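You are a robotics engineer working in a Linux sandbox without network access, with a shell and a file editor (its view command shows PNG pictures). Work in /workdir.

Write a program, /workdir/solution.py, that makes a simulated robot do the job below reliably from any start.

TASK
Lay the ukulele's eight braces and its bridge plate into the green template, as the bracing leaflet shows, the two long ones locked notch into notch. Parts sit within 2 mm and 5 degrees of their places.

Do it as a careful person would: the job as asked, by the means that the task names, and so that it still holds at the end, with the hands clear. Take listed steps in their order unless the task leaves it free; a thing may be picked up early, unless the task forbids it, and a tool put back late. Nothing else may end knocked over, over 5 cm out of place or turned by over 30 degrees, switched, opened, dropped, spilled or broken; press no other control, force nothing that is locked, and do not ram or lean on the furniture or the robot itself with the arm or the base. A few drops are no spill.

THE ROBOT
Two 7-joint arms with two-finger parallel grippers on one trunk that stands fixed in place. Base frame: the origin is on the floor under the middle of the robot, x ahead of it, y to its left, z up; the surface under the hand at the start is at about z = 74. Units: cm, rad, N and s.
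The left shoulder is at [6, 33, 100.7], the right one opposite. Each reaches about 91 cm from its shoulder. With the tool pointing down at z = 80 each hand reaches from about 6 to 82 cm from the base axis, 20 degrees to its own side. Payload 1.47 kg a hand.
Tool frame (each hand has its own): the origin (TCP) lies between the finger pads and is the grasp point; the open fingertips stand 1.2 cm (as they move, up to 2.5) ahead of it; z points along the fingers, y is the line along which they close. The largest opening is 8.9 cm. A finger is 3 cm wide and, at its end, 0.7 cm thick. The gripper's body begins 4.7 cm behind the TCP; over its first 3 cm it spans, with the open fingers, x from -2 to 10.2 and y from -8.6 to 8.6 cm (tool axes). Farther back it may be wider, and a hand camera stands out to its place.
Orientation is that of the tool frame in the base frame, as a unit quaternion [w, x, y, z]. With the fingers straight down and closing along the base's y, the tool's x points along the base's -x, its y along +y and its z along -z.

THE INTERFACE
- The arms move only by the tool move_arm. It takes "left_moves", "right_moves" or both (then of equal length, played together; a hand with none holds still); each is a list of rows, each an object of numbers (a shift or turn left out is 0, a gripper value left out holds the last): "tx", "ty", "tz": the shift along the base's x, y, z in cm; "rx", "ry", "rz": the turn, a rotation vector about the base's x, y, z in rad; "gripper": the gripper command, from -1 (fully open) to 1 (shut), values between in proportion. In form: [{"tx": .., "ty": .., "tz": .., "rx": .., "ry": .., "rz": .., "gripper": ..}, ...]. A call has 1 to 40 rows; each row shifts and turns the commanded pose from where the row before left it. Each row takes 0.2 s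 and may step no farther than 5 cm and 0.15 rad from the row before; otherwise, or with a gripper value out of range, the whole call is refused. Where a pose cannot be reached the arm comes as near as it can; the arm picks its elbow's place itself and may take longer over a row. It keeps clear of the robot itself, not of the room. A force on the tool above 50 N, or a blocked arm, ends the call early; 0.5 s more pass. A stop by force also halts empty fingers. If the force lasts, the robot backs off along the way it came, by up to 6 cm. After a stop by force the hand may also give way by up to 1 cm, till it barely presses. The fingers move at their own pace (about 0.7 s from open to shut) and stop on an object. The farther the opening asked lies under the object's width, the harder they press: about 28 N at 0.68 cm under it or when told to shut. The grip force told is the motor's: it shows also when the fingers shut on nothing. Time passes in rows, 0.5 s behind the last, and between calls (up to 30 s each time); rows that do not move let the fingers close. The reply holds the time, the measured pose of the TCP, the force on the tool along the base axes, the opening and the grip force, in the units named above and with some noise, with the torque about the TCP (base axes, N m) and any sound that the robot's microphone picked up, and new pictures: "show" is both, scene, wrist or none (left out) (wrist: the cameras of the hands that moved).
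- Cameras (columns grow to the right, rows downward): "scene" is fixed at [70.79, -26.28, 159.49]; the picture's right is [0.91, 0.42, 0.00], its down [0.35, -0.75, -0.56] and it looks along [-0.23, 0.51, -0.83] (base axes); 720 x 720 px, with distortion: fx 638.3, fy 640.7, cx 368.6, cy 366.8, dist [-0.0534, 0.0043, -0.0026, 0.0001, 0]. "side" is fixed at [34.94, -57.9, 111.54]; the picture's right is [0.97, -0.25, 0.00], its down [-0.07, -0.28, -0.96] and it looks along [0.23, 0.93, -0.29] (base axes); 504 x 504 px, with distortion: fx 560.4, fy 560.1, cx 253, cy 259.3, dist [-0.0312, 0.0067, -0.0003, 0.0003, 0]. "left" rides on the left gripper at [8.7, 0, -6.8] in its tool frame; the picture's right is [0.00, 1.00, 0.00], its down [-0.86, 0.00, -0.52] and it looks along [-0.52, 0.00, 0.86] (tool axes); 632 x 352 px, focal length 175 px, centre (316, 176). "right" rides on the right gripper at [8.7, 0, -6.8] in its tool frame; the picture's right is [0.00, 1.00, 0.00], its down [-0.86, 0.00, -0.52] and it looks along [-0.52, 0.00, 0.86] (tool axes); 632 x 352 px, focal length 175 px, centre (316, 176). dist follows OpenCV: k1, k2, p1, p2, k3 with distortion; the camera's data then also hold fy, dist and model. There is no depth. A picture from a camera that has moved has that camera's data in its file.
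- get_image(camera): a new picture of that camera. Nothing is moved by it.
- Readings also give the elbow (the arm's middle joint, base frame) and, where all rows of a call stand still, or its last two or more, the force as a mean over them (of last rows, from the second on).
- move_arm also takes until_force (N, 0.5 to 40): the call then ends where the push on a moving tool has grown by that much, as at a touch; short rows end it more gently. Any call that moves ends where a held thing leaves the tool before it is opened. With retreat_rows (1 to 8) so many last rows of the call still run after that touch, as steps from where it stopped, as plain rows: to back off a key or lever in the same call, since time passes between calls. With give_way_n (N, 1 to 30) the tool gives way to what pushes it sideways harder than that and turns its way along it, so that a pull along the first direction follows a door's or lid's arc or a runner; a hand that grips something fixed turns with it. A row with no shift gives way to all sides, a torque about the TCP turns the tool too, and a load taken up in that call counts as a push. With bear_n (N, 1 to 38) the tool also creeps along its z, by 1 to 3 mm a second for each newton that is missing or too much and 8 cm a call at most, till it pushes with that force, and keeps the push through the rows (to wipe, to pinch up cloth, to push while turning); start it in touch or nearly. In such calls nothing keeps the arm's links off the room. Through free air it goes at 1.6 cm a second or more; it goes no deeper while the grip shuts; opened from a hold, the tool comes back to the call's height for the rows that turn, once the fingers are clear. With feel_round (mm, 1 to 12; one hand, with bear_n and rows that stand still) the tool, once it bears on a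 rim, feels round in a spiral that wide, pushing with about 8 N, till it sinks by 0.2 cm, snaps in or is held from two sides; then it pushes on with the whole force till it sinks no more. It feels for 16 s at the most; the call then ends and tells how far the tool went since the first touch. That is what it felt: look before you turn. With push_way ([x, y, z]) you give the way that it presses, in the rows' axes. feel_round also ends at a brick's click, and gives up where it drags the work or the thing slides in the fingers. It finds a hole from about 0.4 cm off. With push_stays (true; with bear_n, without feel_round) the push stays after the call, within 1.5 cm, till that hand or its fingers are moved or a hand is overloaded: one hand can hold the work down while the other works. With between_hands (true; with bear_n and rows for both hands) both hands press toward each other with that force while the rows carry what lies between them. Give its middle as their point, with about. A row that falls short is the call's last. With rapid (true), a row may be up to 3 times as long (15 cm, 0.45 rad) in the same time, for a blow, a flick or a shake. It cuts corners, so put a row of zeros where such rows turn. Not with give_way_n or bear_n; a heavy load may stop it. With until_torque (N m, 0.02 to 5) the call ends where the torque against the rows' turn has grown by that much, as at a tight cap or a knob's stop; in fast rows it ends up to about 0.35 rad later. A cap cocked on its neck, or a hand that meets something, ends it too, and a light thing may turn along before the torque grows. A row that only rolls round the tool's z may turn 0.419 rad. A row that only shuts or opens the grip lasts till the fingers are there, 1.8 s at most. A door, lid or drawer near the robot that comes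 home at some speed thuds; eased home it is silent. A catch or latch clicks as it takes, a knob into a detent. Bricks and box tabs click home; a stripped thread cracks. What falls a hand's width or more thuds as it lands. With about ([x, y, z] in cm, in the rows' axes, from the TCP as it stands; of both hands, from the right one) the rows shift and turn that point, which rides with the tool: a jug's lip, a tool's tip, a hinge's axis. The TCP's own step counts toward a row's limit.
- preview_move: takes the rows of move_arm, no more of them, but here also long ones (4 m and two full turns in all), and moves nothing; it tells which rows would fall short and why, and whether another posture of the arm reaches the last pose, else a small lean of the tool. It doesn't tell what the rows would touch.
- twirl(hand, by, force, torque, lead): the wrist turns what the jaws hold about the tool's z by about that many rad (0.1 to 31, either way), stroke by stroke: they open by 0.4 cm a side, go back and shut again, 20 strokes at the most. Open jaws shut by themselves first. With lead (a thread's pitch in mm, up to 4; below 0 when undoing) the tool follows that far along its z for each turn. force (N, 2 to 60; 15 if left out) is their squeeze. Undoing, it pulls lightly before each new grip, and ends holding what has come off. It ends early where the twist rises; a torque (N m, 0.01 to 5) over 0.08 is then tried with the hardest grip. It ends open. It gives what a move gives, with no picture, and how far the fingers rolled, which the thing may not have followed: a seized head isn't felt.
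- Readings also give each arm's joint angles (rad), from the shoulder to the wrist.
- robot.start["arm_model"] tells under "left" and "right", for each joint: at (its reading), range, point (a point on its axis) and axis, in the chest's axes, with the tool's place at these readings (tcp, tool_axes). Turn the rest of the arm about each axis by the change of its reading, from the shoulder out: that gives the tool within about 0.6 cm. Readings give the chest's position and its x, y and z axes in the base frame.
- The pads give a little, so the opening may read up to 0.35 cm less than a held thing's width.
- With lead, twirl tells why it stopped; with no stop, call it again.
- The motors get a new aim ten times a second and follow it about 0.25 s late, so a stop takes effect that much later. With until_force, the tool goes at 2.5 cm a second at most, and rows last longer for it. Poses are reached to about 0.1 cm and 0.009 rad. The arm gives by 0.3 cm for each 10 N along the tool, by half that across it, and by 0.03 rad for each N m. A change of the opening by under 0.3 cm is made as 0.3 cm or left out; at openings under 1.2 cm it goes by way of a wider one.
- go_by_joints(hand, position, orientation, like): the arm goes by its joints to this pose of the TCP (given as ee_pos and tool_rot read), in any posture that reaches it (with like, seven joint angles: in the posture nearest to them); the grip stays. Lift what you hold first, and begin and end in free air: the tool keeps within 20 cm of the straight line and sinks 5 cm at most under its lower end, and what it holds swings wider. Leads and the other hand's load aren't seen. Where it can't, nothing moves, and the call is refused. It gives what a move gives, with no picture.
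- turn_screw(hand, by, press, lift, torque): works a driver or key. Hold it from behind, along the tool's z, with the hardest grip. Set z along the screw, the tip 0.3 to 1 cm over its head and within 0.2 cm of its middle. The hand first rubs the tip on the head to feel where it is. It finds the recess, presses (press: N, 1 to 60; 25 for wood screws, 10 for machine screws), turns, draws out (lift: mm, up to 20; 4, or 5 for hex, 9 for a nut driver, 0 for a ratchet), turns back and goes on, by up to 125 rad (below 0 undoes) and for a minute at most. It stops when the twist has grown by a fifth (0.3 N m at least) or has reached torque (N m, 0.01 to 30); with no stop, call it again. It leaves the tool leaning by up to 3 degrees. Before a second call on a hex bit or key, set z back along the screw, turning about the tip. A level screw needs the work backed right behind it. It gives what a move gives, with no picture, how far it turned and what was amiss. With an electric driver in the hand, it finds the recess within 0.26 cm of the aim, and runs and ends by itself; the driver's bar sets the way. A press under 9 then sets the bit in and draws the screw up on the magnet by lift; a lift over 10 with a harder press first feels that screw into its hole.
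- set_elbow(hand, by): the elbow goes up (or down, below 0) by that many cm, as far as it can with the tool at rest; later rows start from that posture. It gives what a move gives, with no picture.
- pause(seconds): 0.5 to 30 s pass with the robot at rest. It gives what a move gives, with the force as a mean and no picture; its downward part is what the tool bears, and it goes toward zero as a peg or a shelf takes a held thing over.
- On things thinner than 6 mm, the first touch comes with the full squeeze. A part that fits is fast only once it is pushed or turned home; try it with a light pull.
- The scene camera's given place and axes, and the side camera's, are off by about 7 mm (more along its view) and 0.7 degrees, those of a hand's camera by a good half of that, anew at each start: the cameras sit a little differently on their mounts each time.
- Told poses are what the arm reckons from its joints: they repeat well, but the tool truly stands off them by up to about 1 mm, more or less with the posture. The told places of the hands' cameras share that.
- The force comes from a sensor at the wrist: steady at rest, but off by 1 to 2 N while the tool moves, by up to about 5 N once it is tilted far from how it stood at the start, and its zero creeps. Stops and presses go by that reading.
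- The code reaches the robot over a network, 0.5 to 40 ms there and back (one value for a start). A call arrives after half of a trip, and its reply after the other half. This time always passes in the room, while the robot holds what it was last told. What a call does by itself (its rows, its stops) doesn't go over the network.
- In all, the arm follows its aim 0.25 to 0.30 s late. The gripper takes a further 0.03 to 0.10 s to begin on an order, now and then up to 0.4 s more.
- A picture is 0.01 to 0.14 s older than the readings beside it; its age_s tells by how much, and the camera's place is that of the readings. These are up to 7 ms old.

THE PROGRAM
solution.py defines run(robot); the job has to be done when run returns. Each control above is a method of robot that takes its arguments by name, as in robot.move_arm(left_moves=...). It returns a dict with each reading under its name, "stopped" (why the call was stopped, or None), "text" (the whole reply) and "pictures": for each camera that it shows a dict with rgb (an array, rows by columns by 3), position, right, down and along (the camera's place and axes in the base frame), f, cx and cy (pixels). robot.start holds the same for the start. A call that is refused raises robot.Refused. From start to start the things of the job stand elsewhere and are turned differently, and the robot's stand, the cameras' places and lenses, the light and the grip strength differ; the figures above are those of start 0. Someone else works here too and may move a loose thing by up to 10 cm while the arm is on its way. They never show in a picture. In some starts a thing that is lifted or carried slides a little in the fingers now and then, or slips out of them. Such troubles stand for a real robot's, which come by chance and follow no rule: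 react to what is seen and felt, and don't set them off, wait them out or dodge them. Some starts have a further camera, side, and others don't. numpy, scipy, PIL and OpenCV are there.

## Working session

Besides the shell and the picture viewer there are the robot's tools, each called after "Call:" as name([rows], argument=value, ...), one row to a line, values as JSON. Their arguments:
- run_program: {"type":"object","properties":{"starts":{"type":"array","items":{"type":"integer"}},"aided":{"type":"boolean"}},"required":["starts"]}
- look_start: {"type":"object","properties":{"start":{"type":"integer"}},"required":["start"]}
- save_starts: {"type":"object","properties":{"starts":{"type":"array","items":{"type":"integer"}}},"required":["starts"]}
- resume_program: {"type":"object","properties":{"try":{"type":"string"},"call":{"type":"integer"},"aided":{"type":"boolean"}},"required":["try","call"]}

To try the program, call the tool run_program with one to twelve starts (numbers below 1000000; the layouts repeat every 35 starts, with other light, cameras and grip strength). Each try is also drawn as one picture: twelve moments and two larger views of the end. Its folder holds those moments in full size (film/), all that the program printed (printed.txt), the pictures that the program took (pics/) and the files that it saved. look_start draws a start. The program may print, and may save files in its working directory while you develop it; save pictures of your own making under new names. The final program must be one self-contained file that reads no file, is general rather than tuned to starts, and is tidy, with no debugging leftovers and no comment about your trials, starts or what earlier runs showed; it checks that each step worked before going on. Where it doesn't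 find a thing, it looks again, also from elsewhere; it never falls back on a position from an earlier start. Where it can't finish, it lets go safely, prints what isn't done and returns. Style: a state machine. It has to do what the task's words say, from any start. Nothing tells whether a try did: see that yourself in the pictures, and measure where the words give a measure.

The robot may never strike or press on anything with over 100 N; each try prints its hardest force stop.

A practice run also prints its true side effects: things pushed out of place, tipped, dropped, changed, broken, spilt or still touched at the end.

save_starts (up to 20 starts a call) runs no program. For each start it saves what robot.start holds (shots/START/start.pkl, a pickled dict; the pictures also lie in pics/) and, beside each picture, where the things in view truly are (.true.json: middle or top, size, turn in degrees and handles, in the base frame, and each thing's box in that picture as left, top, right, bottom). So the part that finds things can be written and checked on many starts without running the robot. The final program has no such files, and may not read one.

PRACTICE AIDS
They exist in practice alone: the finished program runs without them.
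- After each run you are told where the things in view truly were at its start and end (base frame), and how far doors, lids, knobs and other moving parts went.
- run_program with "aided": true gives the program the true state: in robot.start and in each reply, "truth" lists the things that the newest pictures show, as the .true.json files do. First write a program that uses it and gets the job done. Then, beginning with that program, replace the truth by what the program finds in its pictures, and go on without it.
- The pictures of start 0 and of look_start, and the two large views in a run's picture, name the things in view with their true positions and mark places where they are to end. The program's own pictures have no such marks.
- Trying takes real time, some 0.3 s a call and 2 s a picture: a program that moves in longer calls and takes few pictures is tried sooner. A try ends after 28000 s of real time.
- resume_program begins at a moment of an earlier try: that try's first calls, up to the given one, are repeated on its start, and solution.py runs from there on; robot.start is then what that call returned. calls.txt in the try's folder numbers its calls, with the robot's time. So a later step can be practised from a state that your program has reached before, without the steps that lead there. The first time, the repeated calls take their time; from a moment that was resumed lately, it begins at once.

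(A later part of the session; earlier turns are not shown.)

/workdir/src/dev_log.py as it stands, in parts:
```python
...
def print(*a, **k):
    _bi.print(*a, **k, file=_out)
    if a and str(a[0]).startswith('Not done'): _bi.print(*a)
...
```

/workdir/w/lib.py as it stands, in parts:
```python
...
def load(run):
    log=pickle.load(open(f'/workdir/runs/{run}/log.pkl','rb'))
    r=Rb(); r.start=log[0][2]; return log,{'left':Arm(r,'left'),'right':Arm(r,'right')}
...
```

Call:
run_program(starts=[276,277,278,279,280,281,282,283,284,285,286])

```text
start 276: the program ran to its end; ended at 785 s after 388 calls; force stops 0; side effects: none; picture: runs/050_start276/film.png
truly, at the start (base frame, cm): lower cross brace middle [64.6, 60.4, 74.7], turned -1.0 degrees; upper cross brace middle [58.8, 54.0, 74.7], turned -2.0 degrees; transverse bar middle [53.6, 45.8, 74.8], turned 17.0 degrees; neck brace middle [41.5, 31.2, 74.4], turned -72.0 degrees; long tone bar middle [39.1, 18.3, 74.6], turned -33.0 degrees; short tone bar middle [69.2, -8.0, 74.6], turned -179.0 degrees; finger brace middle [78.7, -4.0, 74.5], turned -171.0 degrees; finger brace middle [43.5, -5.1, 74.5], turned 33.0 degrees; bridge plate middle [60.0, -0.8, 75.0], turned 12.0 degrees; plate rest middle [60.0, -0.8, 74.4], turned -78.0 degrees; white plug middle [52.0, -18.4, 74.5], turned 90.0 degrees; white plug middle [52.0, -22.6, 74.5], turned 90.0 degrees; white lead middle [62.0, -20.5, 74.2]; yellow plug middle [48.9, -32.0, 74.5], turned 0.0 degrees; yellow plug middle [53.1, -32.0, 74.5], turned 0.0 degrees
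truly, at the end (base frame, cm): lower cross brace middle [63.4, 24.2, 76.6], turned -45.0 degrees; upper cross brace middle [60.6, 24.2, 76.6], turned -135.0 degrees; transverse bar middle [62.1, 36.7, 76.6], turned 0.0 degrees; neck brace middle [62.1, 39.4, 76.2], turned 0.0 degrees; long tone bar middle [61.7, 14.7, 76.5], turned -14.0 degrees; short tone bar middle [61.5, 11.3, 76.4], turned 165.0 degrees; finger brace middle [54.6, 21.9, 76.4], turned -45.0 degrees; finger brace middle [69.4, 21.8, 76.4], turned -135.0 degrees; bridge plate middle [62.0, 19.9, 76.1], turned -90.0 degrees; yellow lead middle [51.0, -41.0, 74.2]; yellow plug middle [48.9, -32.0, 74.5], turned 0.0 degrees; yellow plug middle [53.1, -32.0, 74.5], turned 0.0 degrees; white plug middle [52.0, -22.6, 74.5], turned 90.0 degrees; white plug middle [52.0, -18.4, 74.5], turned 90.0 degrees; bracing leaflet middle [87.8, 26.3, 87.3], turned -90.0 degrees; white lead middle [62.0, -20.5, 74.2]

start 277: the program ran to its end; ended at 668 s after 341 calls; force stops 0; side effects: none; picture: runs/050_start277/film.png
truly, at the start (base frame, cm): lower cross brace middle [60.6, 63.7, 74.7], turned 8.0 degrees; upper cross brace middle [64.9, 59.7, 74.7], turned 2.0 degrees; transverse bar middle [50.9, 52.4, 74.8], turned -23.0 degrees; neck brace middle [47.0, 22.4, 74.4], turned -88.0 degrees; long tone bar middle [49.4, -4.4, 74.6], turned -7.0 degrees; short tone bar middle [52.5, 7.4, 74.6], turned 24.0 degrees; finger brace middle [61.9, -2.1, 74.5], turned 1.0 degrees; finger brace middle [53.3, 1.3, 74.5], turned -81.0 degrees; bridge plate middle [71.4, 0.6, 75.0], turned -5.0 degrees; white plug middle [52.0, -13.4, 74.5], turned 90.0 degrees; white plug middle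 [52.0, -17.6, 74.5], turned 90.0 degrees; white lead middle [62.0, -15.4, 74.2]; plate rest middle [71.4, 0.6, 74.4], turned -95.0 degrees; yellow plug middle [48.9, -26.9, 74.5], turned 0.0 degrees; yellow plug middle [53.1, -26.9, 74.5], turned 0.0 degrees
truly, at the end (base frame, cm): lower cross brace middle [63.4, 29.2, 76.6], turned -45.0 degrees; upper cross brace middle [60.6, 29.2, 76.6], turned -135.0 degrees; transverse bar middle [62.0, 41.8, 76.6], turned 0.0 degrees; neck brace middle [62.0, 44.4, 76.2], turned 0.0 degrees; long tone bar middle [61.6, 19.7, 76.5], turned -14.0 degrees; short tone bar middle [61.5, 16.3, 76.4], turned 166.0 degrees; finger brace middle [54.6, 26.9, 76.4], turned -45.0 degrees; finger brace middle [69.4, 26.9, 76.4], turned 45.0 degrees; bridge plate middle [62.0, 24.9, 76.1], turned -90.0 degrees; yellow lead middle [51.1, -36.0, 74.2]; yellow plug middle [48.9, -26.9, 74.5], turned 0.0 degrees; yellow plug middle [53.1, -26.9, 74.5], turned 0.0 degrees; white plug middle [52.0, -17.6, 74.5], turned 90.0 degrees; bracing leaflet middle [87.4, 29.3, 87.3], turned -91.0 degrees; white plug middle [52.0, -13.4, 74.5], turned 90.0 degrees; white lead middle [62.0, -15.4, 74.2]

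start 278: the program ran to its end; ended at 457 s after 242 calls; force stops 0; side effects: none; picture: runs/050_start278/film.png
truly, at the start (base frame, cm): lower cross brace middle [55.2, 64.6, 74.7], turned -1.0 degrees; upper cross brace middle [60.2, 59.5, 74.7], turned 5.0 degrees; transverse bar middle [48.6, 55.4, 74.8], turned 0.0 degrees; neck brace middle [65.4, 52.2, 74.4], turned 144.0 degrees; long tone bar middle [56.1, -8.9, 74.6], turned -17.0 degrees; short tone bar middle [39.2, 22.9, 74.6], turned -64.0 degrees; finger brace middle [45.1, 11.2, 74.5], turned 123.0 degrees; finger brace middle [67.4, 4.8, 74.5], turned -96.0 degrees; bridge plate middle [60.4, 4.4, 75.0], turned -6.0 degrees; plate rest middle [60.4, 4.4, 74.4], turned -96.0 degrees; white plug middle [52.0, -13.4, 74.5], turned 90.0 degrees; white plug middle [52.0, -17.6, 74.5], turned 90.0 degrees; white lead middle [62.0, -15.5, 74.2]; yellow plug middle [48.9, -27.0, 74.5], turned 0.0 degrees; yellow plug middle [53.1, -27.0, 74.5], turned 0.0 degrees
truly, at the end (base frame, cm): lower cross brace middle [63.4, 29.3, 76.6], turned -45.0 degrees; upper cross brace middle [60.5, 29.2, 76.6], turned -135.0 degrees; transverse bar middle [62.1, 41.7, 76.6], turned 0.0 degrees; neck brace middle [62.1, 44.4, 76.2], turned 180.0 degrees; long tone bar middle [61.7, 19.7, 76.5], turned -14.0 degrees; short tone bar middle [61.5, 16.3, 76.4], turned -14.0 degrees; finger brace middle [69.4, 26.8, 76.4], turned -135.0 degrees; finger brace middle [54.5, 27.0, 76.4], turned -45.0 degrees; bridge plate middle [61.9, 24.9, 76.1], turned -90.0 degrees; yellow lead middle [51.0, -36.0, 74.2]; yellow plug middle [48.9, -27.0, 74.5], turned 0.0 degrees; yellow plug middle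 [53.1, -27.0, 74.5], turned 0.0 degrees; bracing leaflet middle [86.7, 33.8, 87.3], turned -87.0 degrees; white plug middle [52.0, -17.6, 74.5], turned 90.0 degrees; white plug middle [52.0, -13.4, 74.5], turned 90.0 degrees; white lead middle [62.0, -15.5, 74.2]

start 279: the program ran to its end; ended at 483 s after 260 calls; force stops 0; side effects: none; picture: runs/050_start279/film.png
truly, at the start (base frame, cm): lower cross brace middle [47.6, 58.1, 74.7], turned -179.0 degrees; upper cross brace middle [55.8, 54.2, 74.7], turned -2.0 degrees; transverse bar middle [60.5, 50.2, 74.8], turned -178.0 degrees; neck brace middle [60.1, 46.4, 74.4], turned 8.0 degrees; long tone bar middle [53.2, 2.6, 74.6], turned -11.0 degrees; short tone bar middle [69.7, 3.6, 74.6], turned -14.0 degrees; finger brace middle [70.2, -14.3, 74.5], turned -32.0 degrees; finger brace middle [39.7, -2.9, 74.5], turned 158.0 degrees; bridge plate middle [63.1, -7.3, 75.0], turned 8.0 degrees; plate rest middle [63.1, -7.3, 74.4], turned -82.0 degrees; white plug middle [52.0, -18.4, 74.5], turned 90.0 degrees; white plug middle [52.0, -22.6, 74.5], turned 90.0 degrees; white lead middle [62.0, -20.5, 74.2]; yellow plug middle [48.9, -32.0, 74.5], turned 0.0 degrees; yellow plug middle [53.1, -32.0, 74.5], turned 0.0 degrees
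truly, at the end (base frame, cm): lower cross brace middle [63.4, 24.2, 76.6], turned -45.0 degrees; upper cross brace middle [60.6, 24.2, 76.6], turned -135.0 degrees; transverse bar middle [62.1, 36.7, 76.6], turned 180.0 degrees; neck brace middle [62.1, 39.4, 76.2], turned 0.0 degrees; long tone bar middle [61.7, 14.7, 76.5], turned -14.0 degrees; short tone bar middle [61.5, 11.3, 76.4], turned -14.0 degrees; finger brace middle [54.6, 21.9, 76.4], turned -45.0 degrees; finger brace middle [69.4, 21.9, 76.4], turned -135.0 degrees; bridge plate middle [62.0, 19.9, 76.1], turned -90.0 degrees; yellow lead middle [51.0, -41.0, 74.2]; yellow plug middle [48.9, -32.0, 74.5], turned 0.0 degrees; yellow plug middle [53.1, -32.0, 74.5], turned 0.0 degrees; white plug middle [52.0, -22.6, 74.5], turned 90.0 degrees; white plug middle [52.0, -18.4, 74.5], turned 90.0 degrees; bracing leaflet middle [88.1, 22.1, 87.3], turned -90.0 degrees; white lead middle [62.0, -20.5, 74.2]

start 280: the program ran to its end; ended at 543 s after 276 calls; force stops 0; side effects: none; picture: runs/050_start280/film.png
truly, at the start (base frame, cm): lower cross brace middle [50.7, 55.6, 74.7], turned 7.0 degrees; upper cross brace middle [69.0, 45.0, 74.7], turned -3.0 degrees; transverse bar middle [60.4, 49.0, 74.8], turned 0.0 degrees; neck brace middle [40.0, 49.5, 74.4], turned -17.0 degrees; long tone bar middle [55.4, -1.1, 74.6], turned -124.0 degrees; short tone bar middle [38.3, 18.7, 74.6], turned 118.0 degrees; finger brace middle [62.7, -5.4, 74.5], turned 99.0 degrees; finger brace middle [63.7, 1.9, 74.5], turned 72.0 degrees; bridge plate middle [68.6, -4.2, 75.0], turned 2.0 degrees; white plug middle [52.0, -18.4, 74.5], turned 90.0 degrees; white plug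 middle [52.0, -22.6, 74.5], turned 90.0 degrees; white lead middle [62.0, -20.4, 74.2]; plate rest middle [68.6, -4.2, 74.4], turned -88.0 degrees; yellow plug middle [48.9, -31.9, 74.5], turned 0.0 degrees; yellow plug middle [53.1, -31.9, 74.5], turned 0.0 degrees
truly, at the end (base frame, cm): lower cross brace middle [63.4, 24.3, 76.6], turned -45.0 degrees; upper cross brace middle [60.6, 24.2, 76.6], turned -135.0 degrees; transverse bar middle [62.1, 36.8, 76.6], turned 0.0 degrees; neck brace middle [62.1, 39.5, 76.2], turned 0.0 degrees; long tone bar middle [61.7, 14.7, 76.5], turned -14.0 degrees; short tone bar middle [61.5, 11.3, 76.4], turned 166.0 degrees; finger brace middle [69.4, 21.8, 76.4], turned -135.0 degrees; finger brace middle [54.6, 21.9, 76.4], turned 135.0 degrees; bridge plate middle [62.0, 19.9, 76.1], turned -90.0 degrees; yellow lead middle [51.1, -41.0, 74.2]; yellow plug middle [48.9, -31.9, 74.5], turned 0.0 degrees; yellow plug middle [53.1, -31.9, 74.5], turned 0.0 degrees; white plug middle [52.0, -22.6, 74.5], turned 90.0 degrees; white plug middle [52.0, -18.4, 74.5], turned 90.0 degrees; bracing leaflet middle [86.8, 21.2, 87.3], turned -88.0 degrees; white lead middle [62.0, -20.4, 74.2]

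start 281: the program ran to its end; ended at 554 s after 288 calls; force stops 0; side effects: none; picture: runs/050_start281/film.png
truly, at the start (base frame, cm): lower cross brace middle [66.9, 58.4, 74.7], turned 2.0 degrees; upper cross brace middle [60.4, 55.0, 74.7], turned 2.0 degrees; transverse bar middle [56.6, 51.8, 74.8], turned -3.0 degrees; neck brace middle [61.6, 47.5, 74.4], turned -9.0 degrees; long tone bar middle [74.4, -10.1, 74.6], turned 85.0 degrees; short tone bar middle [36.6, 5.1, 74.6], turned -138.0 degrees; finger brace middle [36.3, 17.3, 74.5], turned 21.0 degrees; finger brace middle [47.0, -8.8, 74.5], turned 41.0 degrees; bridge plate middle [57.3, -6.6, 75.0], turned -1.0 degrees; plate rest middle [57.3, -6.6, 74.4], turned -91.0 degrees; white plug middle [52.0, -18.4, 74.5], turned 90.0 degrees; white plug middle [52.0, -22.6, 74.5], turned 90.0 degrees; white lead middle [62.0, -20.5, 74.2]; yellow plug middle [48.9, -32.0, 74.5], turned 0.0 degrees; yellow plug middle [53.1, -32.0, 74.5], turned 0.0 degrees
truly, at the end (base frame, cm): lower cross brace middle [63.4, 24.3, 76.6], turned -45.0 degrees; upper cross brace middle [60.5, 24.2, 76.6], turned -135.0 degrees; transverse bar middle [62.1, 36.7, 76.6], turned 0.0 degrees; neck brace middle [62.1, 39.4, 76.2], turned 0.0 degrees; long tone bar middle [61.7, 14.7, 76.5], turned 166.0 degrees; short tone bar middle [61.5, 11.3, 76.4], turned -14.0 degrees; finger brace middle [69.4, 21.8, 76.4], turned -135.0 degrees; finger brace middle [54.6, 21.8, 76.4], turned 135.0 degrees; bridge plate middle [62.0, 19.9, 76.1], turned -90.0 degrees; yellow lead middle [51.0, -41.0, 74.2]; yellow plug middle [48.9, -32.0, 74.5], turned 0.0 degrees; yellow plug middle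 [53.1, -32.0, 74.5], turned 0.0 degrees; white plug middle [52.0, -22.6, 74.5], turned 90.0 degrees; white plug middle [52.0, -18.4, 74.5], turned 90.0 degrees; bracing leaflet middle [87.2, 25.7, 87.3], turned -88.0 degrees; white lead middle [62.0, -20.5, 74.2]

start 282: the program ran to its end; ended at 574 s after 308 calls; force stops 0; side effects: none; picture: runs/050_start282/film.png
truly, at the start (base frame, cm): lower cross brace middle [67.2, 58.9, 74.7], turned 8.0 degrees; upper cross brace middle [52.4, 55.0, 74.7], turned 0.0 degrees; transverse bar middle [60.4, 50.7, 74.8], turned 3.0 degrees; neck brace middle [50.6, 45.6, 74.4], turned 11.0 degrees; long tone bar middle [48.4, -0.4, 74.6], turned -9.0 degrees; short tone bar middle [55.9, -6.2, 74.6], turned -167.0 degrees; finger brace middle [57.5, 4.6, 74.5], turned 12.0 degrees; finger brace middle [73.6, -14.8, 74.5], turned 53.0 degrees; bridge plate middle [68.4, -0.5, 75.0], turned -2.0 degrees; plate rest middle [68.4, -0.5, 74.4], turned -92.0 degrees; white plug middle [52.0, -18.4, 74.5], turned 90.0 degrees; white plug middle [52.0, -22.6, 74.5], turned 90.0 degrees; white lead middle [62.0, -20.5, 74.2]
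truly, at the end (base frame, cm): lower cross brace middle [63.4, 24.2, 76.6], turned -45.0 degrees; upper cross brace middle [60.6, 24.2, 76.6], turned -135.0 degrees; transverse bar middle [62.1, 36.8, 76.6], turned 0.0 degrees; neck brace middle [62.1, 39.4, 76.2], turned 0.0 degrees; long tone bar middle [61.7, 14.7, 76.5], turned -14.0 degrees; short tone bar middle [61.5, 11.3, 76.4], turned -14.0 degrees; finger brace middle [69.4, 21.9, 76.4], turned -135.0 degrees; finger brace middle [54.6, 21.9, 76.4], turned 135.0 degrees; bridge plate middle [62.0, 19.9, 76.1], turned -90.0 degrees; yellow lead middle [51.0, -41.0, 74.2]; yellow plug middle [48.9, -32.0, 74.5], turned 0.0 degrees; yellow plug middle [53.1, -32.0, 74.5], turned 0.0 degrees; white plug middle [52.0, -22.6, 74.5], turned 90.0 degrees; white plug middle [52.0, -18.4, 74.5], turned 90.0 degrees; bracing leaflet middle [86.6, 24.9, 87.3], turned -88.0 degrees; white lead middle [62.0, -20.5, 74.2]

start 283: the program ran to its end; ended at 542 s after 290 calls; force stops 0; side effects: none; picture: runs/050_start283/film.png
truly, at the start (base frame, cm): lower cross brace middle [60.6, 57.2, 74.7], turned -2.0 degrees; upper cross brace middle [59.8, 53.9, 74.7], turned 3.0 degrees; transverse bar middle [59.0, 47.2, 74.8], turned -5.0 degrees; neck brace middle [59.5, 61.0, 74.4], turned 1.0 degrees; long tone bar middle [38.6, 8.3, 74.6], turned -92.0 degrees; short tone bar middle [70.6, 1.4, 74.6], turned 130.0 degrees; finger brace middle [53.0, 1.1, 74.5], turned 106.0 degrees; finger brace middle [60.2, 2.4, 74.5], turned 99.0 degrees; bridge plate middle [64.5, -9.0, 75.0], turned 0.0 degrees; white plug middle [52.0, -18.4, 74.5], turned 90.0 degrees; white plug middle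 [52.0, -22.6, 74.5], turned 90.0 degrees; plate rest middle [64.5, -9.0, 74.4], turned -90.0 degrees; white lead middle [62.0, -20.4, 74.2]; yellow plug middle [48.9, -31.9, 74.5], turned 0.0 degrees; yellow plug middle [53.1, -31.9, 74.5], turned 0.0 degrees; yellow lead middle [51.1, -41.0, 74.2]
truly, at the end (base frame, cm): lower cross brace middle [63.4, 24.2, 76.6], turned -45.0 degrees; upper cross brace middle [60.5, 24.2, 76.6], turned -135.0 degrees; transverse bar middle [62.0, 36.8, 76.6], turned 0.0 degrees; neck brace middle [62.1, 39.5, 76.2], turned 0.0 degrees; long tone bar middle [61.7, 14.7, 76.5], turned -14.0 degrees; short tone bar middle [61.5, 11.4, 76.4], turned 166.0 degrees; finger brace middle [69.4, 21.9, 76.4], turned -135.0 degrees; finger brace middle [54.6, 21.9, 76.4], turned 135.0 degrees; bridge plate middle [62.1, 19.9, 76.1], turned -90.0 degrees; yellow lead middle [51.1, -41.0, 74.2]; yellow plug middle [48.9, -31.9, 74.5], turned 0.0 degrees; yellow plug middle [53.1, -31.9, 74.5], turned 0.0 degrees; white plug middle [52.0, -22.6, 74.5], turned 90.0 degrees; white plug middle [52.0, -18.4, 74.5], turned 90.0 degrees; bracing leaflet middle [87.7, 24.8, 87.3], turned -91.0 degrees; white lead middle [62.0, -20.4, 74.2]

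start 284: the program ran to its end; ended at 527 s after 290 calls; force stops 0; side effects: none; picture: runs/050_start284/film.png
truly, at the start (base frame, cm): lower cross brace middle [57.7, 60.1, 74.7], turned 0.0 degrees; upper cross brace middle [60.3, 54.1, 74.7], turned 0.0 degrees; transverse bar middle [62.2, 50.0, 74.8], turned -2.0 degrees; neck brace middle [54.4, 45.9, 74.4], turned 0.0 degrees; long tone bar middle [50.9, 1.1, 74.6], turned -20.0 degrees; short tone bar middle [44.4, 20.7, 74.6], turned 100.0 degrees; finger brace middle [63.9, -2.2, 74.5], turned 67.0 degrees; finger brace middle [52.3, -9.4, 74.5], turned -100.0 degrees; bridge plate middle [71.3, -2.8, 75.0], turned -8.0 degrees; white plug middle [52.0, -18.4, 74.5], turned 90.0 degrees; white plug middle [52.0, -22.6, 74.5], turned 90.0 degrees; plate rest middle [71.3, -2.8, 74.4], turned -98.0 degrees; white lead middle [62.0, -20.5, 74.2]; yellow plug middle [48.9, -32.0, 74.5], turned 0.0 degrees; yellow plug middle [53.1, -32.0, 74.5], turned 0.0 degrees
truly, at the end (base frame, cm): lower cross brace middle [63.4, 24.2, 76.6], turned -45.0 degrees; upper cross brace middle [60.6, 24.2, 76.6], turned -135.0 degrees; transverse bar middle [62.1, 36.7, 76.6], turned 0.0 degrees; neck brace middle [62.1, 39.4, 76.2], turned 0.0 degrees; long tone bar middle [61.7, 14.7, 76.5], turned -14.0 degrees; short tone bar middle [61.5, 11.3, 76.4], turned 166.0 degrees; finger brace middle [54.6, 21.9, 76.4], turned 135.0 degrees; finger brace middle [69.4, 21.9, 76.4], turned 45.0 degrees; bridge plate middle [62.0, 19.9, 76.1], turned -90.0 degrees; yellow lead middle [51.0, -41.0, 74.2]; yellow plug middle [48.9, -32.0, 74.5], turned 0.0 degrees; yellow plug middle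 [53.1, -32.0, 74.5], turned 0.0 degrees; white plug middle [52.0, -22.6, 74.5], turned 90.0 degrees; white plug middle [52.0, -18.4, 74.5], turned 90.0 degrees; bracing leaflet middle [86.5, 19.0, 87.3], turned -89.0 degrees; white lead middle [62.0, -20.5, 74.2]

start 285: the program ran to its end; ended at 540 s after 300 calls; force stops 0; side effects: none; picture: runs/050_start285/film.png
truly, at the start (base frame, cm): lower cross brace middle [68.6, 59.4, 74.7], turned -10.0 degrees; upper cross brace middle [62.9, 53.9, 74.7], turned 1.0 degrees; transverse bar middle [61.0, 50.7, 74.8], turned 0.0 degrees; neck brace middle [67.5, 46.4, 74.4], turned -17.0 degrees; long tone bar middle [38.3, 11.6, 74.6], turned -3.0 degrees; short tone bar middle [34.8, -6.0, 74.6], turned 156.0 degrees; finger brace middle [54.5, -2.2, 74.5], turned -68.0 degrees; finger brace middle [53.3, -8.3, 74.5], turned -25.0 degrees; bridge plate middle [72.9, -5.8, 75.0], turned 31.0 degrees; white plug middle [52.0, -18.4, 74.5], turned 90.0 degrees; white plug middle [52.0, -22.6, 74.5], turned 90.0 degrees; plate rest middle [72.9, -5.8, 74.4], turned -59.0 degrees; white lead middle [62.0, -20.4, 74.2]; yellow plug middle [48.9, -31.9, 74.5], turned 0.0 degrees
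truly, at the end (base frame, cm): lower cross brace middle [63.4, 24.2, 76.6], turned -45.0 degrees; upper cross brace middle [60.6, 24.2, 76.6], turned -135.0 degrees; transverse bar middle [62.0, 36.8, 76.6], turned 0.0 degrees; neck brace middle [62.0, 39.4, 76.2], turned 0.0 degrees; long tone bar middle [61.7, 14.7, 76.5], turned -14.0 degrees; short tone bar middle [61.5, 11.3, 76.4], turned 166.0 degrees; finger brace middle [69.4, 21.9, 76.4], turned 45.0 degrees; finger brace middle [54.6, 21.9, 76.4], turned -45.0 degrees; bridge plate middle [62.1, 19.9, 76.1], turned -90.0 degrees; yellow lead middle [51.1, -41.0, 74.2]; yellow plug middle [48.9, -31.9, 74.5], turned 0.0 degrees; yellow plug middle [53.1, -31.9, 74.5], turned 0.0 degrees; white plug middle [52.0, -22.6, 74.5], turned 90.0 degrees; white plug middle [52.0, -18.4, 74.5], turned 90.0 degrees; bracing leaflet middle [87.7, 24.0, 87.3], turned -91.0 degrees; white lead middle [62.0, -20.4, 74.2]

start 286: the program ran to its end; ended at 684 s after 356 calls; force stops 0; side effects: none; picture: runs/050_start286/film.png
truly, at the start (base frame, cm): lower cross brace middle [77.1, 54.0, 74.7], turned 4.0 degrees; upper cross brace middle [53.7, 53.7, 74.7], turned 0.0 degrees; transverse bar middle [60.7, 49.9, 74.8], turned 1.0 degrees; neck brace middle [56.3, 45.4, 74.4], turned -11.0 degrees; long tone bar middle [45.7, -14.5, 74.6], turned -11.0 degrees; short tone bar middle [87.7, -7.5, 74.6], turned -96.0 degrees; finger brace middle [41.7, 7.7, 74.5], turned 103.0 degrees; finger brace middle [49.3, -1.9, 74.5], turned -66.0 degrees; bridge plate middle [65.5, -8.4, 75.0], turned -26.0 degrees; white plug middle [52.0, -18.4, 74.5], turned 90.0 degrees; white plug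 middle [52.0, -22.6, 74.5], turned 90.0 degrees; plate rest middle [65.5, -8.4, 74.4], turned -116.0 degrees; white lead middle [62.0, -20.4, 74.2]; yellow plug middle [48.9, -31.9, 74.5], turned 0.0 degrees; yellow plug middle [53.1, -31.9, 74.5], turned 0.0 degrees; yellow lead middle [51.1, -41.0, 74.2]
truly, at the end (base frame, cm): lower cross brace middle [63.4, 24.3, 76.6], turned -45.0 degrees; upper cross brace middle [60.5, 24.3, 76.6], turned -135.0 degrees; transverse bar middle [62.0, 36.7, 76.6], turned 0.0 degrees; neck brace middle [62.0, 39.5, 76.2], turned 0.0 degrees; long tone bar middle [61.7, 14.8, 76.5], turned -14.0 degrees; short tone bar middle [61.4, 11.3, 76.4], turned 166.0 degrees; finger brace middle [69.4, 21.9, 76.4], turned -135.0 degrees; finger brace middle [54.6, 21.9, 76.4], turned -45.0 degrees; bridge plate middle [62.0, 19.9, 76.1], turned -90.0 degrees; yellow lead middle [51.1, -41.0, 74.2]; yellow plug middle [48.9, -31.9, 74.5], turned 0.0 degrees; yellow plug middle [53.1, -31.9, 74.5], turned 0.0 degrees; white plug middle [52.0, -22.6, 74.5], turned 90.0 degrees; white plug middle [52.0, -18.4, 74.5], turned 90.0 degrees; bracing leaflet middle [86.9, 22.4, 87.3], turned -86.0 degrees; white lead middle [62.0, -20.4, 74.2]
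```

```bash
cd /workdir && cat runs/050_*/printed.txt | head -5; cat > w/t45.py <<'E'
import glob,json,os,numpy as np,cv2
T=[]
for d in sorted(glob.glob('/workdir/runs/049_*')+glob.glob('/workdir/runs/050_*')):
    P=[]
    for f in sorted(glob.glob(d+'/pics/*_left.json')+glob.glob(d+'/pics/*_right.json')):
        j=json.load(open(f)); n=int(os.path.basename(f)[:3]); P.append((n,os.path.basename(f)[4],np.array(j['position']),f[:-4]+'png'))
    out=[]
    for i,(n,h,p,f) in enumerate(P):
        if n>56 and i<len(P)-3 and 94.5<p[2]<99.5:
            out.append(f"{n}{h}(prev {P[i-1][0]}) {p.round(0)}")
            pair=[]
            for g,m in ((P[i-1][3],P[i-1][0]),(f,n)):
                im=np.clip(cv2.imread(g)[:300,90:542]*1.25,0,255).astype(np.uint8); im=cv2.resize(im,(360,240),interpolation=cv2.INTER_AREA)
                cv2.putText(im,f'{d[-3:]}:{m}',(4,16),0,.5,(0,255,255),2); pair.append(im)
            T.append(np.hstack(pair))
    print(os.path.basename(d),len(P),out)
print(len(T))
while len(T)%2: T.append(T[0]*0)
rows=[np.hstack(T[i:i+2]) for i in range(0,len(T),2)]
h=(len(rows)+1)//2
cv2.imwrite('/workdir/w/a.png',np.vstack(rows[:h])); cv2.imwrite('/workdir/w/b.png',np.vstack(rows[h:]))
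E
python3 w/t45.py
```

```text
049_start124 32 []
049_start125 32 []
049_start126 59 ['260l(prev 236) [68. 36. 95.]', '264l(prev 260) [56. 25. 95.]', '270l(prev 268) [44. 21. 98.]', '271l(prev 270) [44. 47. 98.]', '274l(prev 271) [62. 57. 98.]', '282r(prev 274) [76.  1. 97.]', '283r(prev 282) [52.  3. 98.]', '286r(prev 283) [60. 11. 98.]', '294l(prev 288) [66. 35. 97.]', '296l(prev 294) [54. 24. 97.]', '310l(prev 307) [44. 11. 96.]']
049_start127 31 []
049_start128 33 []
049_start129 31 []
049_start130 31 []
049_start131 33 []
049_start132 36 ['130l(prev 122) [48. 52. 95.]']
049_start133 33 []
049_start134 32 []
049_start275 37 ['281l(prev 272) [51.  3. 96.]']
050_start276 53 ['68l(prev 55) [56. 43. 98.]', '93l(prev 76) [33.  9. 95.]', '128l(prev 104) [42.  3. 96.]', '167l(prev 165) [59. 54. 96.]', '203r(prev 173) [42.  3. 96.]']
050_start277 53 ['123l(prev 121) [45. 24. 95.]', '162l(prev 158) [51. 52. 96.]', '224l(prev 211) [56. 19. 97.]', '248l(prev 233) [39. 17. 95.]', '266l(prev 251) [39. 17. 95.]']
050_start278 31 []
050_start279 35 ['144l(prev 141) [60. 50. 96.]']
050_start280 44 ['242l(prev 234) [64.  2. 95.]', '270l(prev 245) [68. 31. 95.]', '272l(prev 270) [56. 20. 95.]', '278l(prev 276) [44. 16. 98.]', '279l(prev 278) [44. 42. 98.]', '282l(prev 279) [62. 52. 98.]', '285l(prev 282) [55. -3. 96.]']
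050_start281 32 []
050_start282 39 ['299r(prev 291) [ 74. -15.  95.]', '319r(prev 306) [57. -9. 95.]']
050_start283 38 []
050_start284 36 ['306l(prev 296) [64. -2. 96.]']
050_start285 32 []
050_start286 45 ['209l(prev 201) [57. -6. 95.]', '336l(prev 313) [39. -0. 96.]']
36
```

View /workdir/w/a.png

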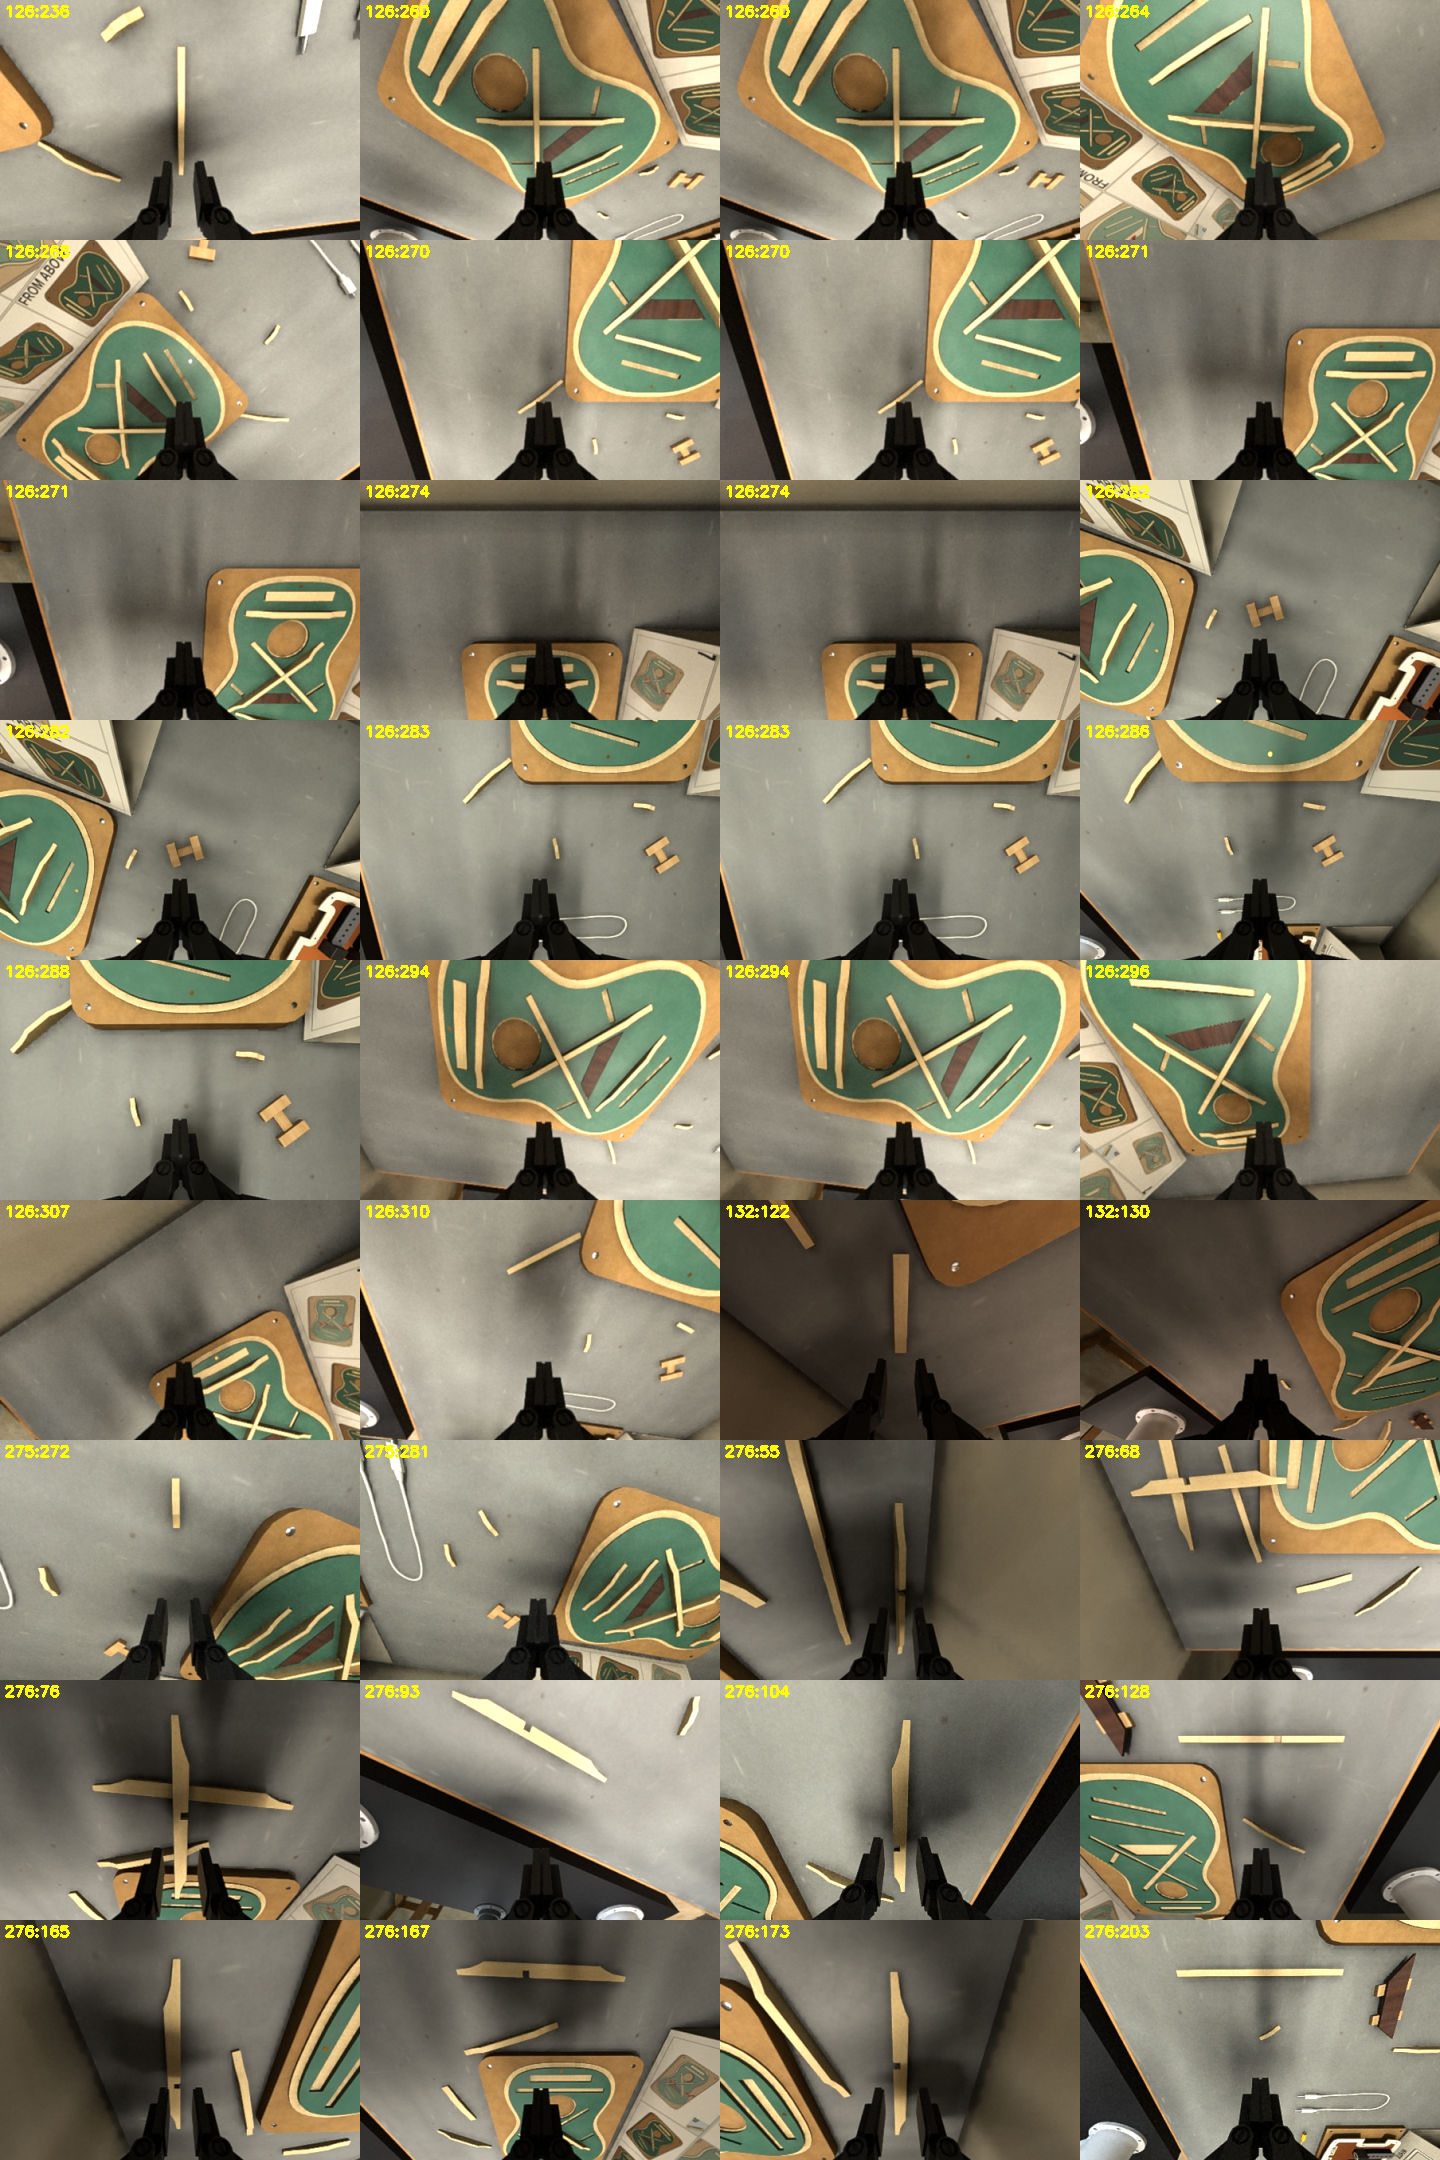

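View /workdir/w/b.png

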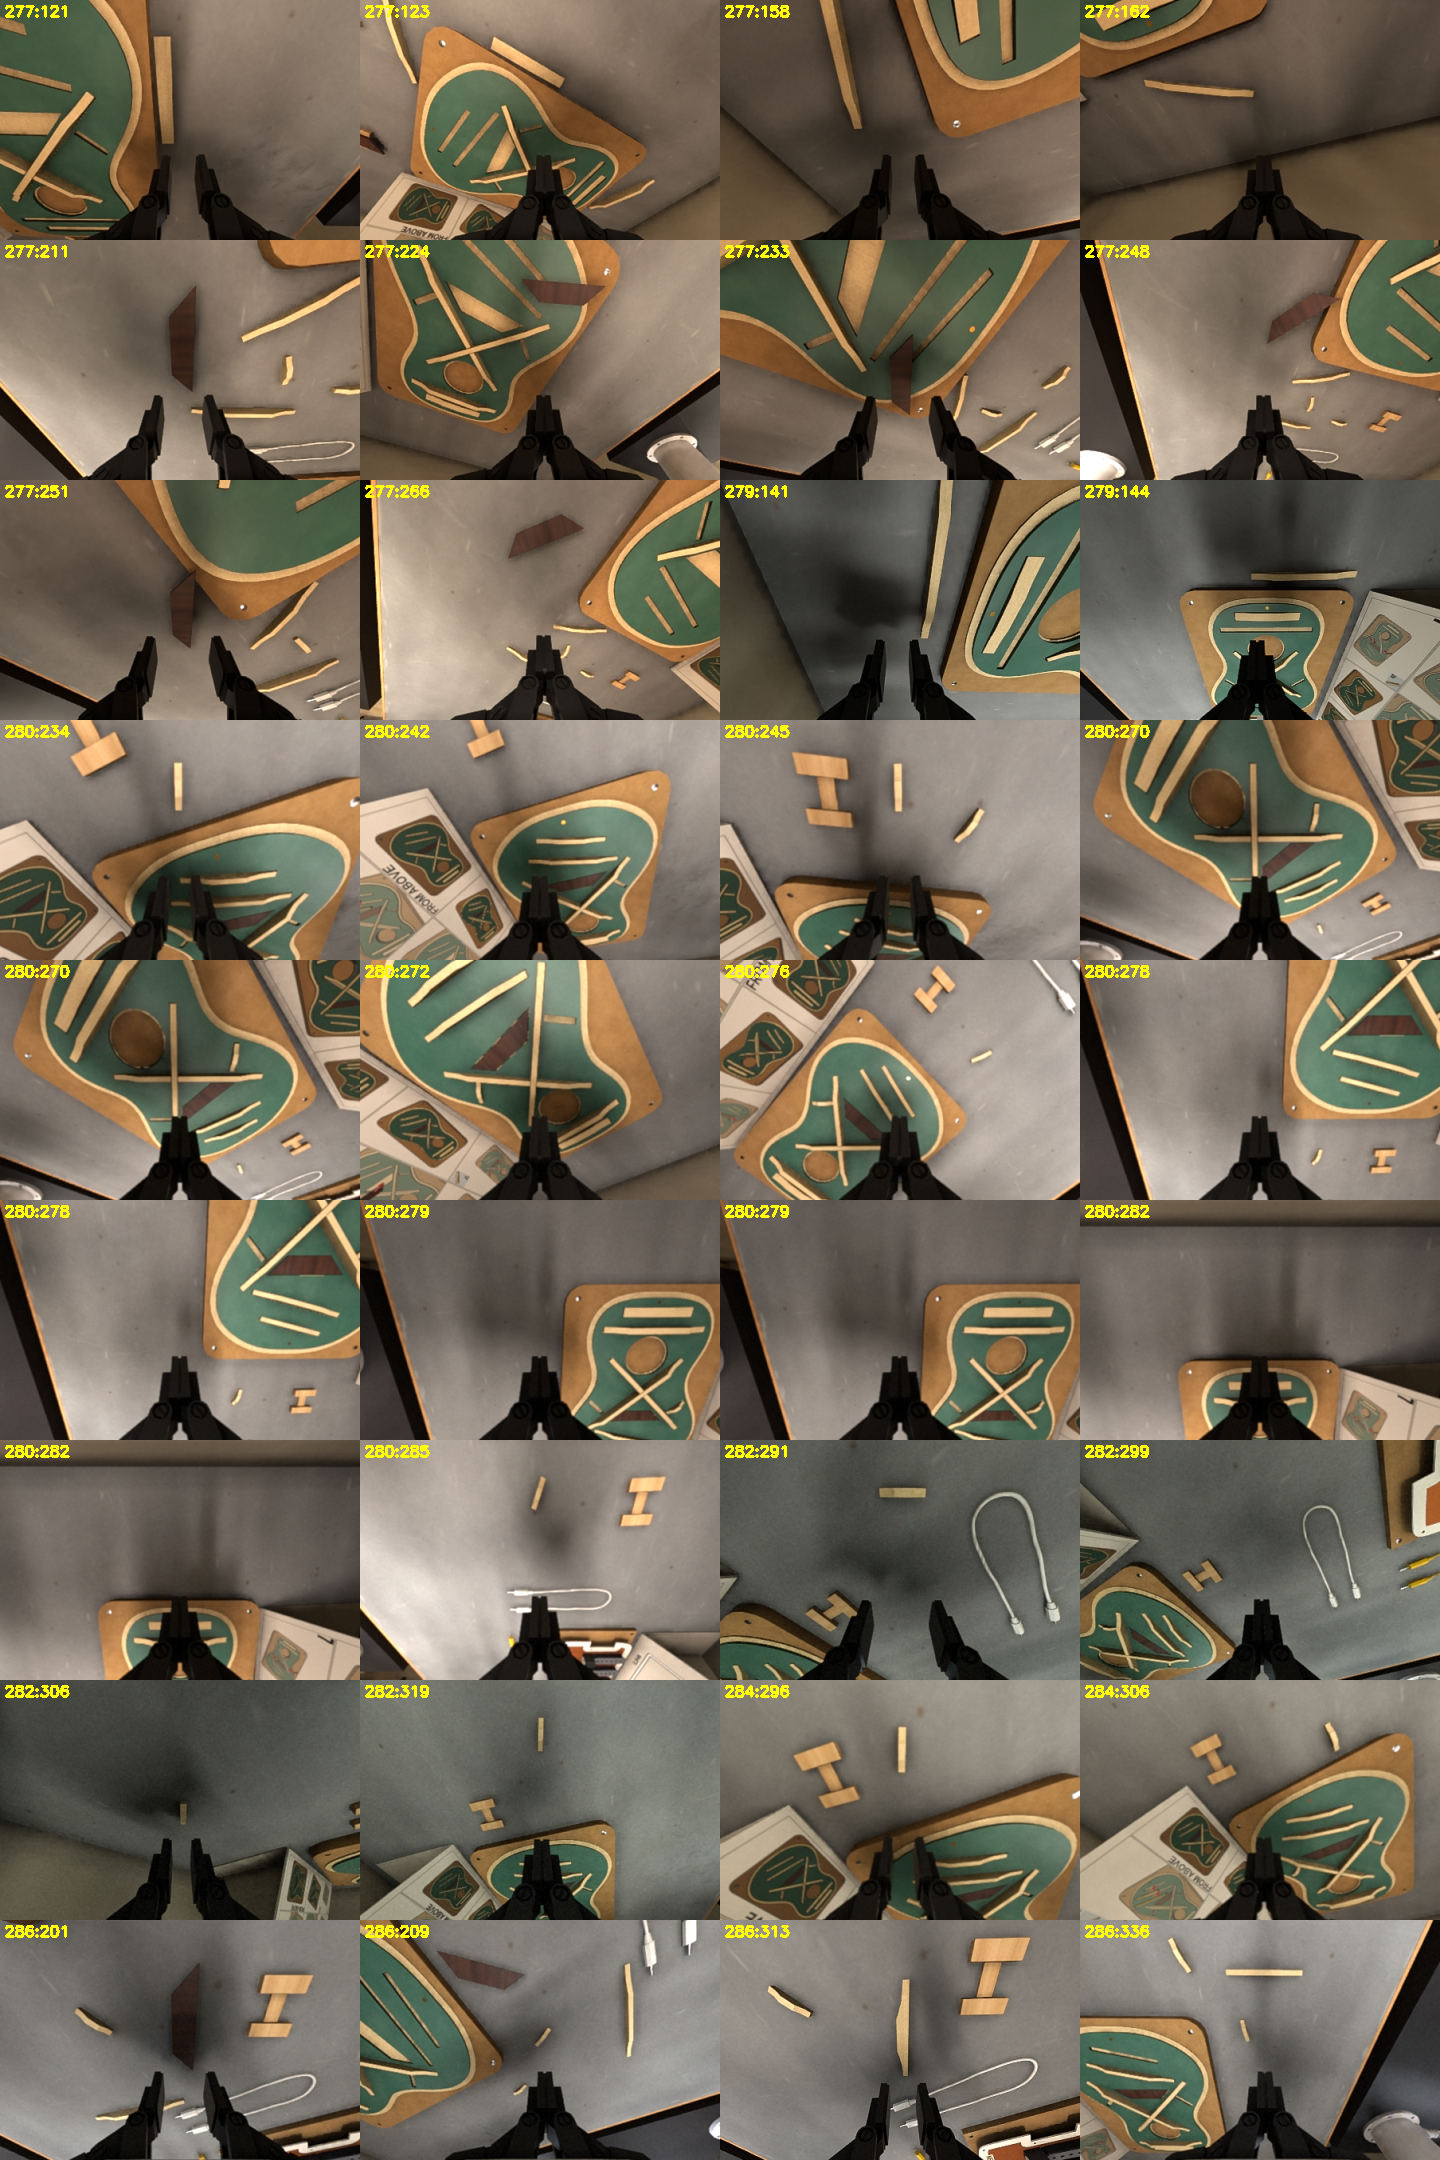

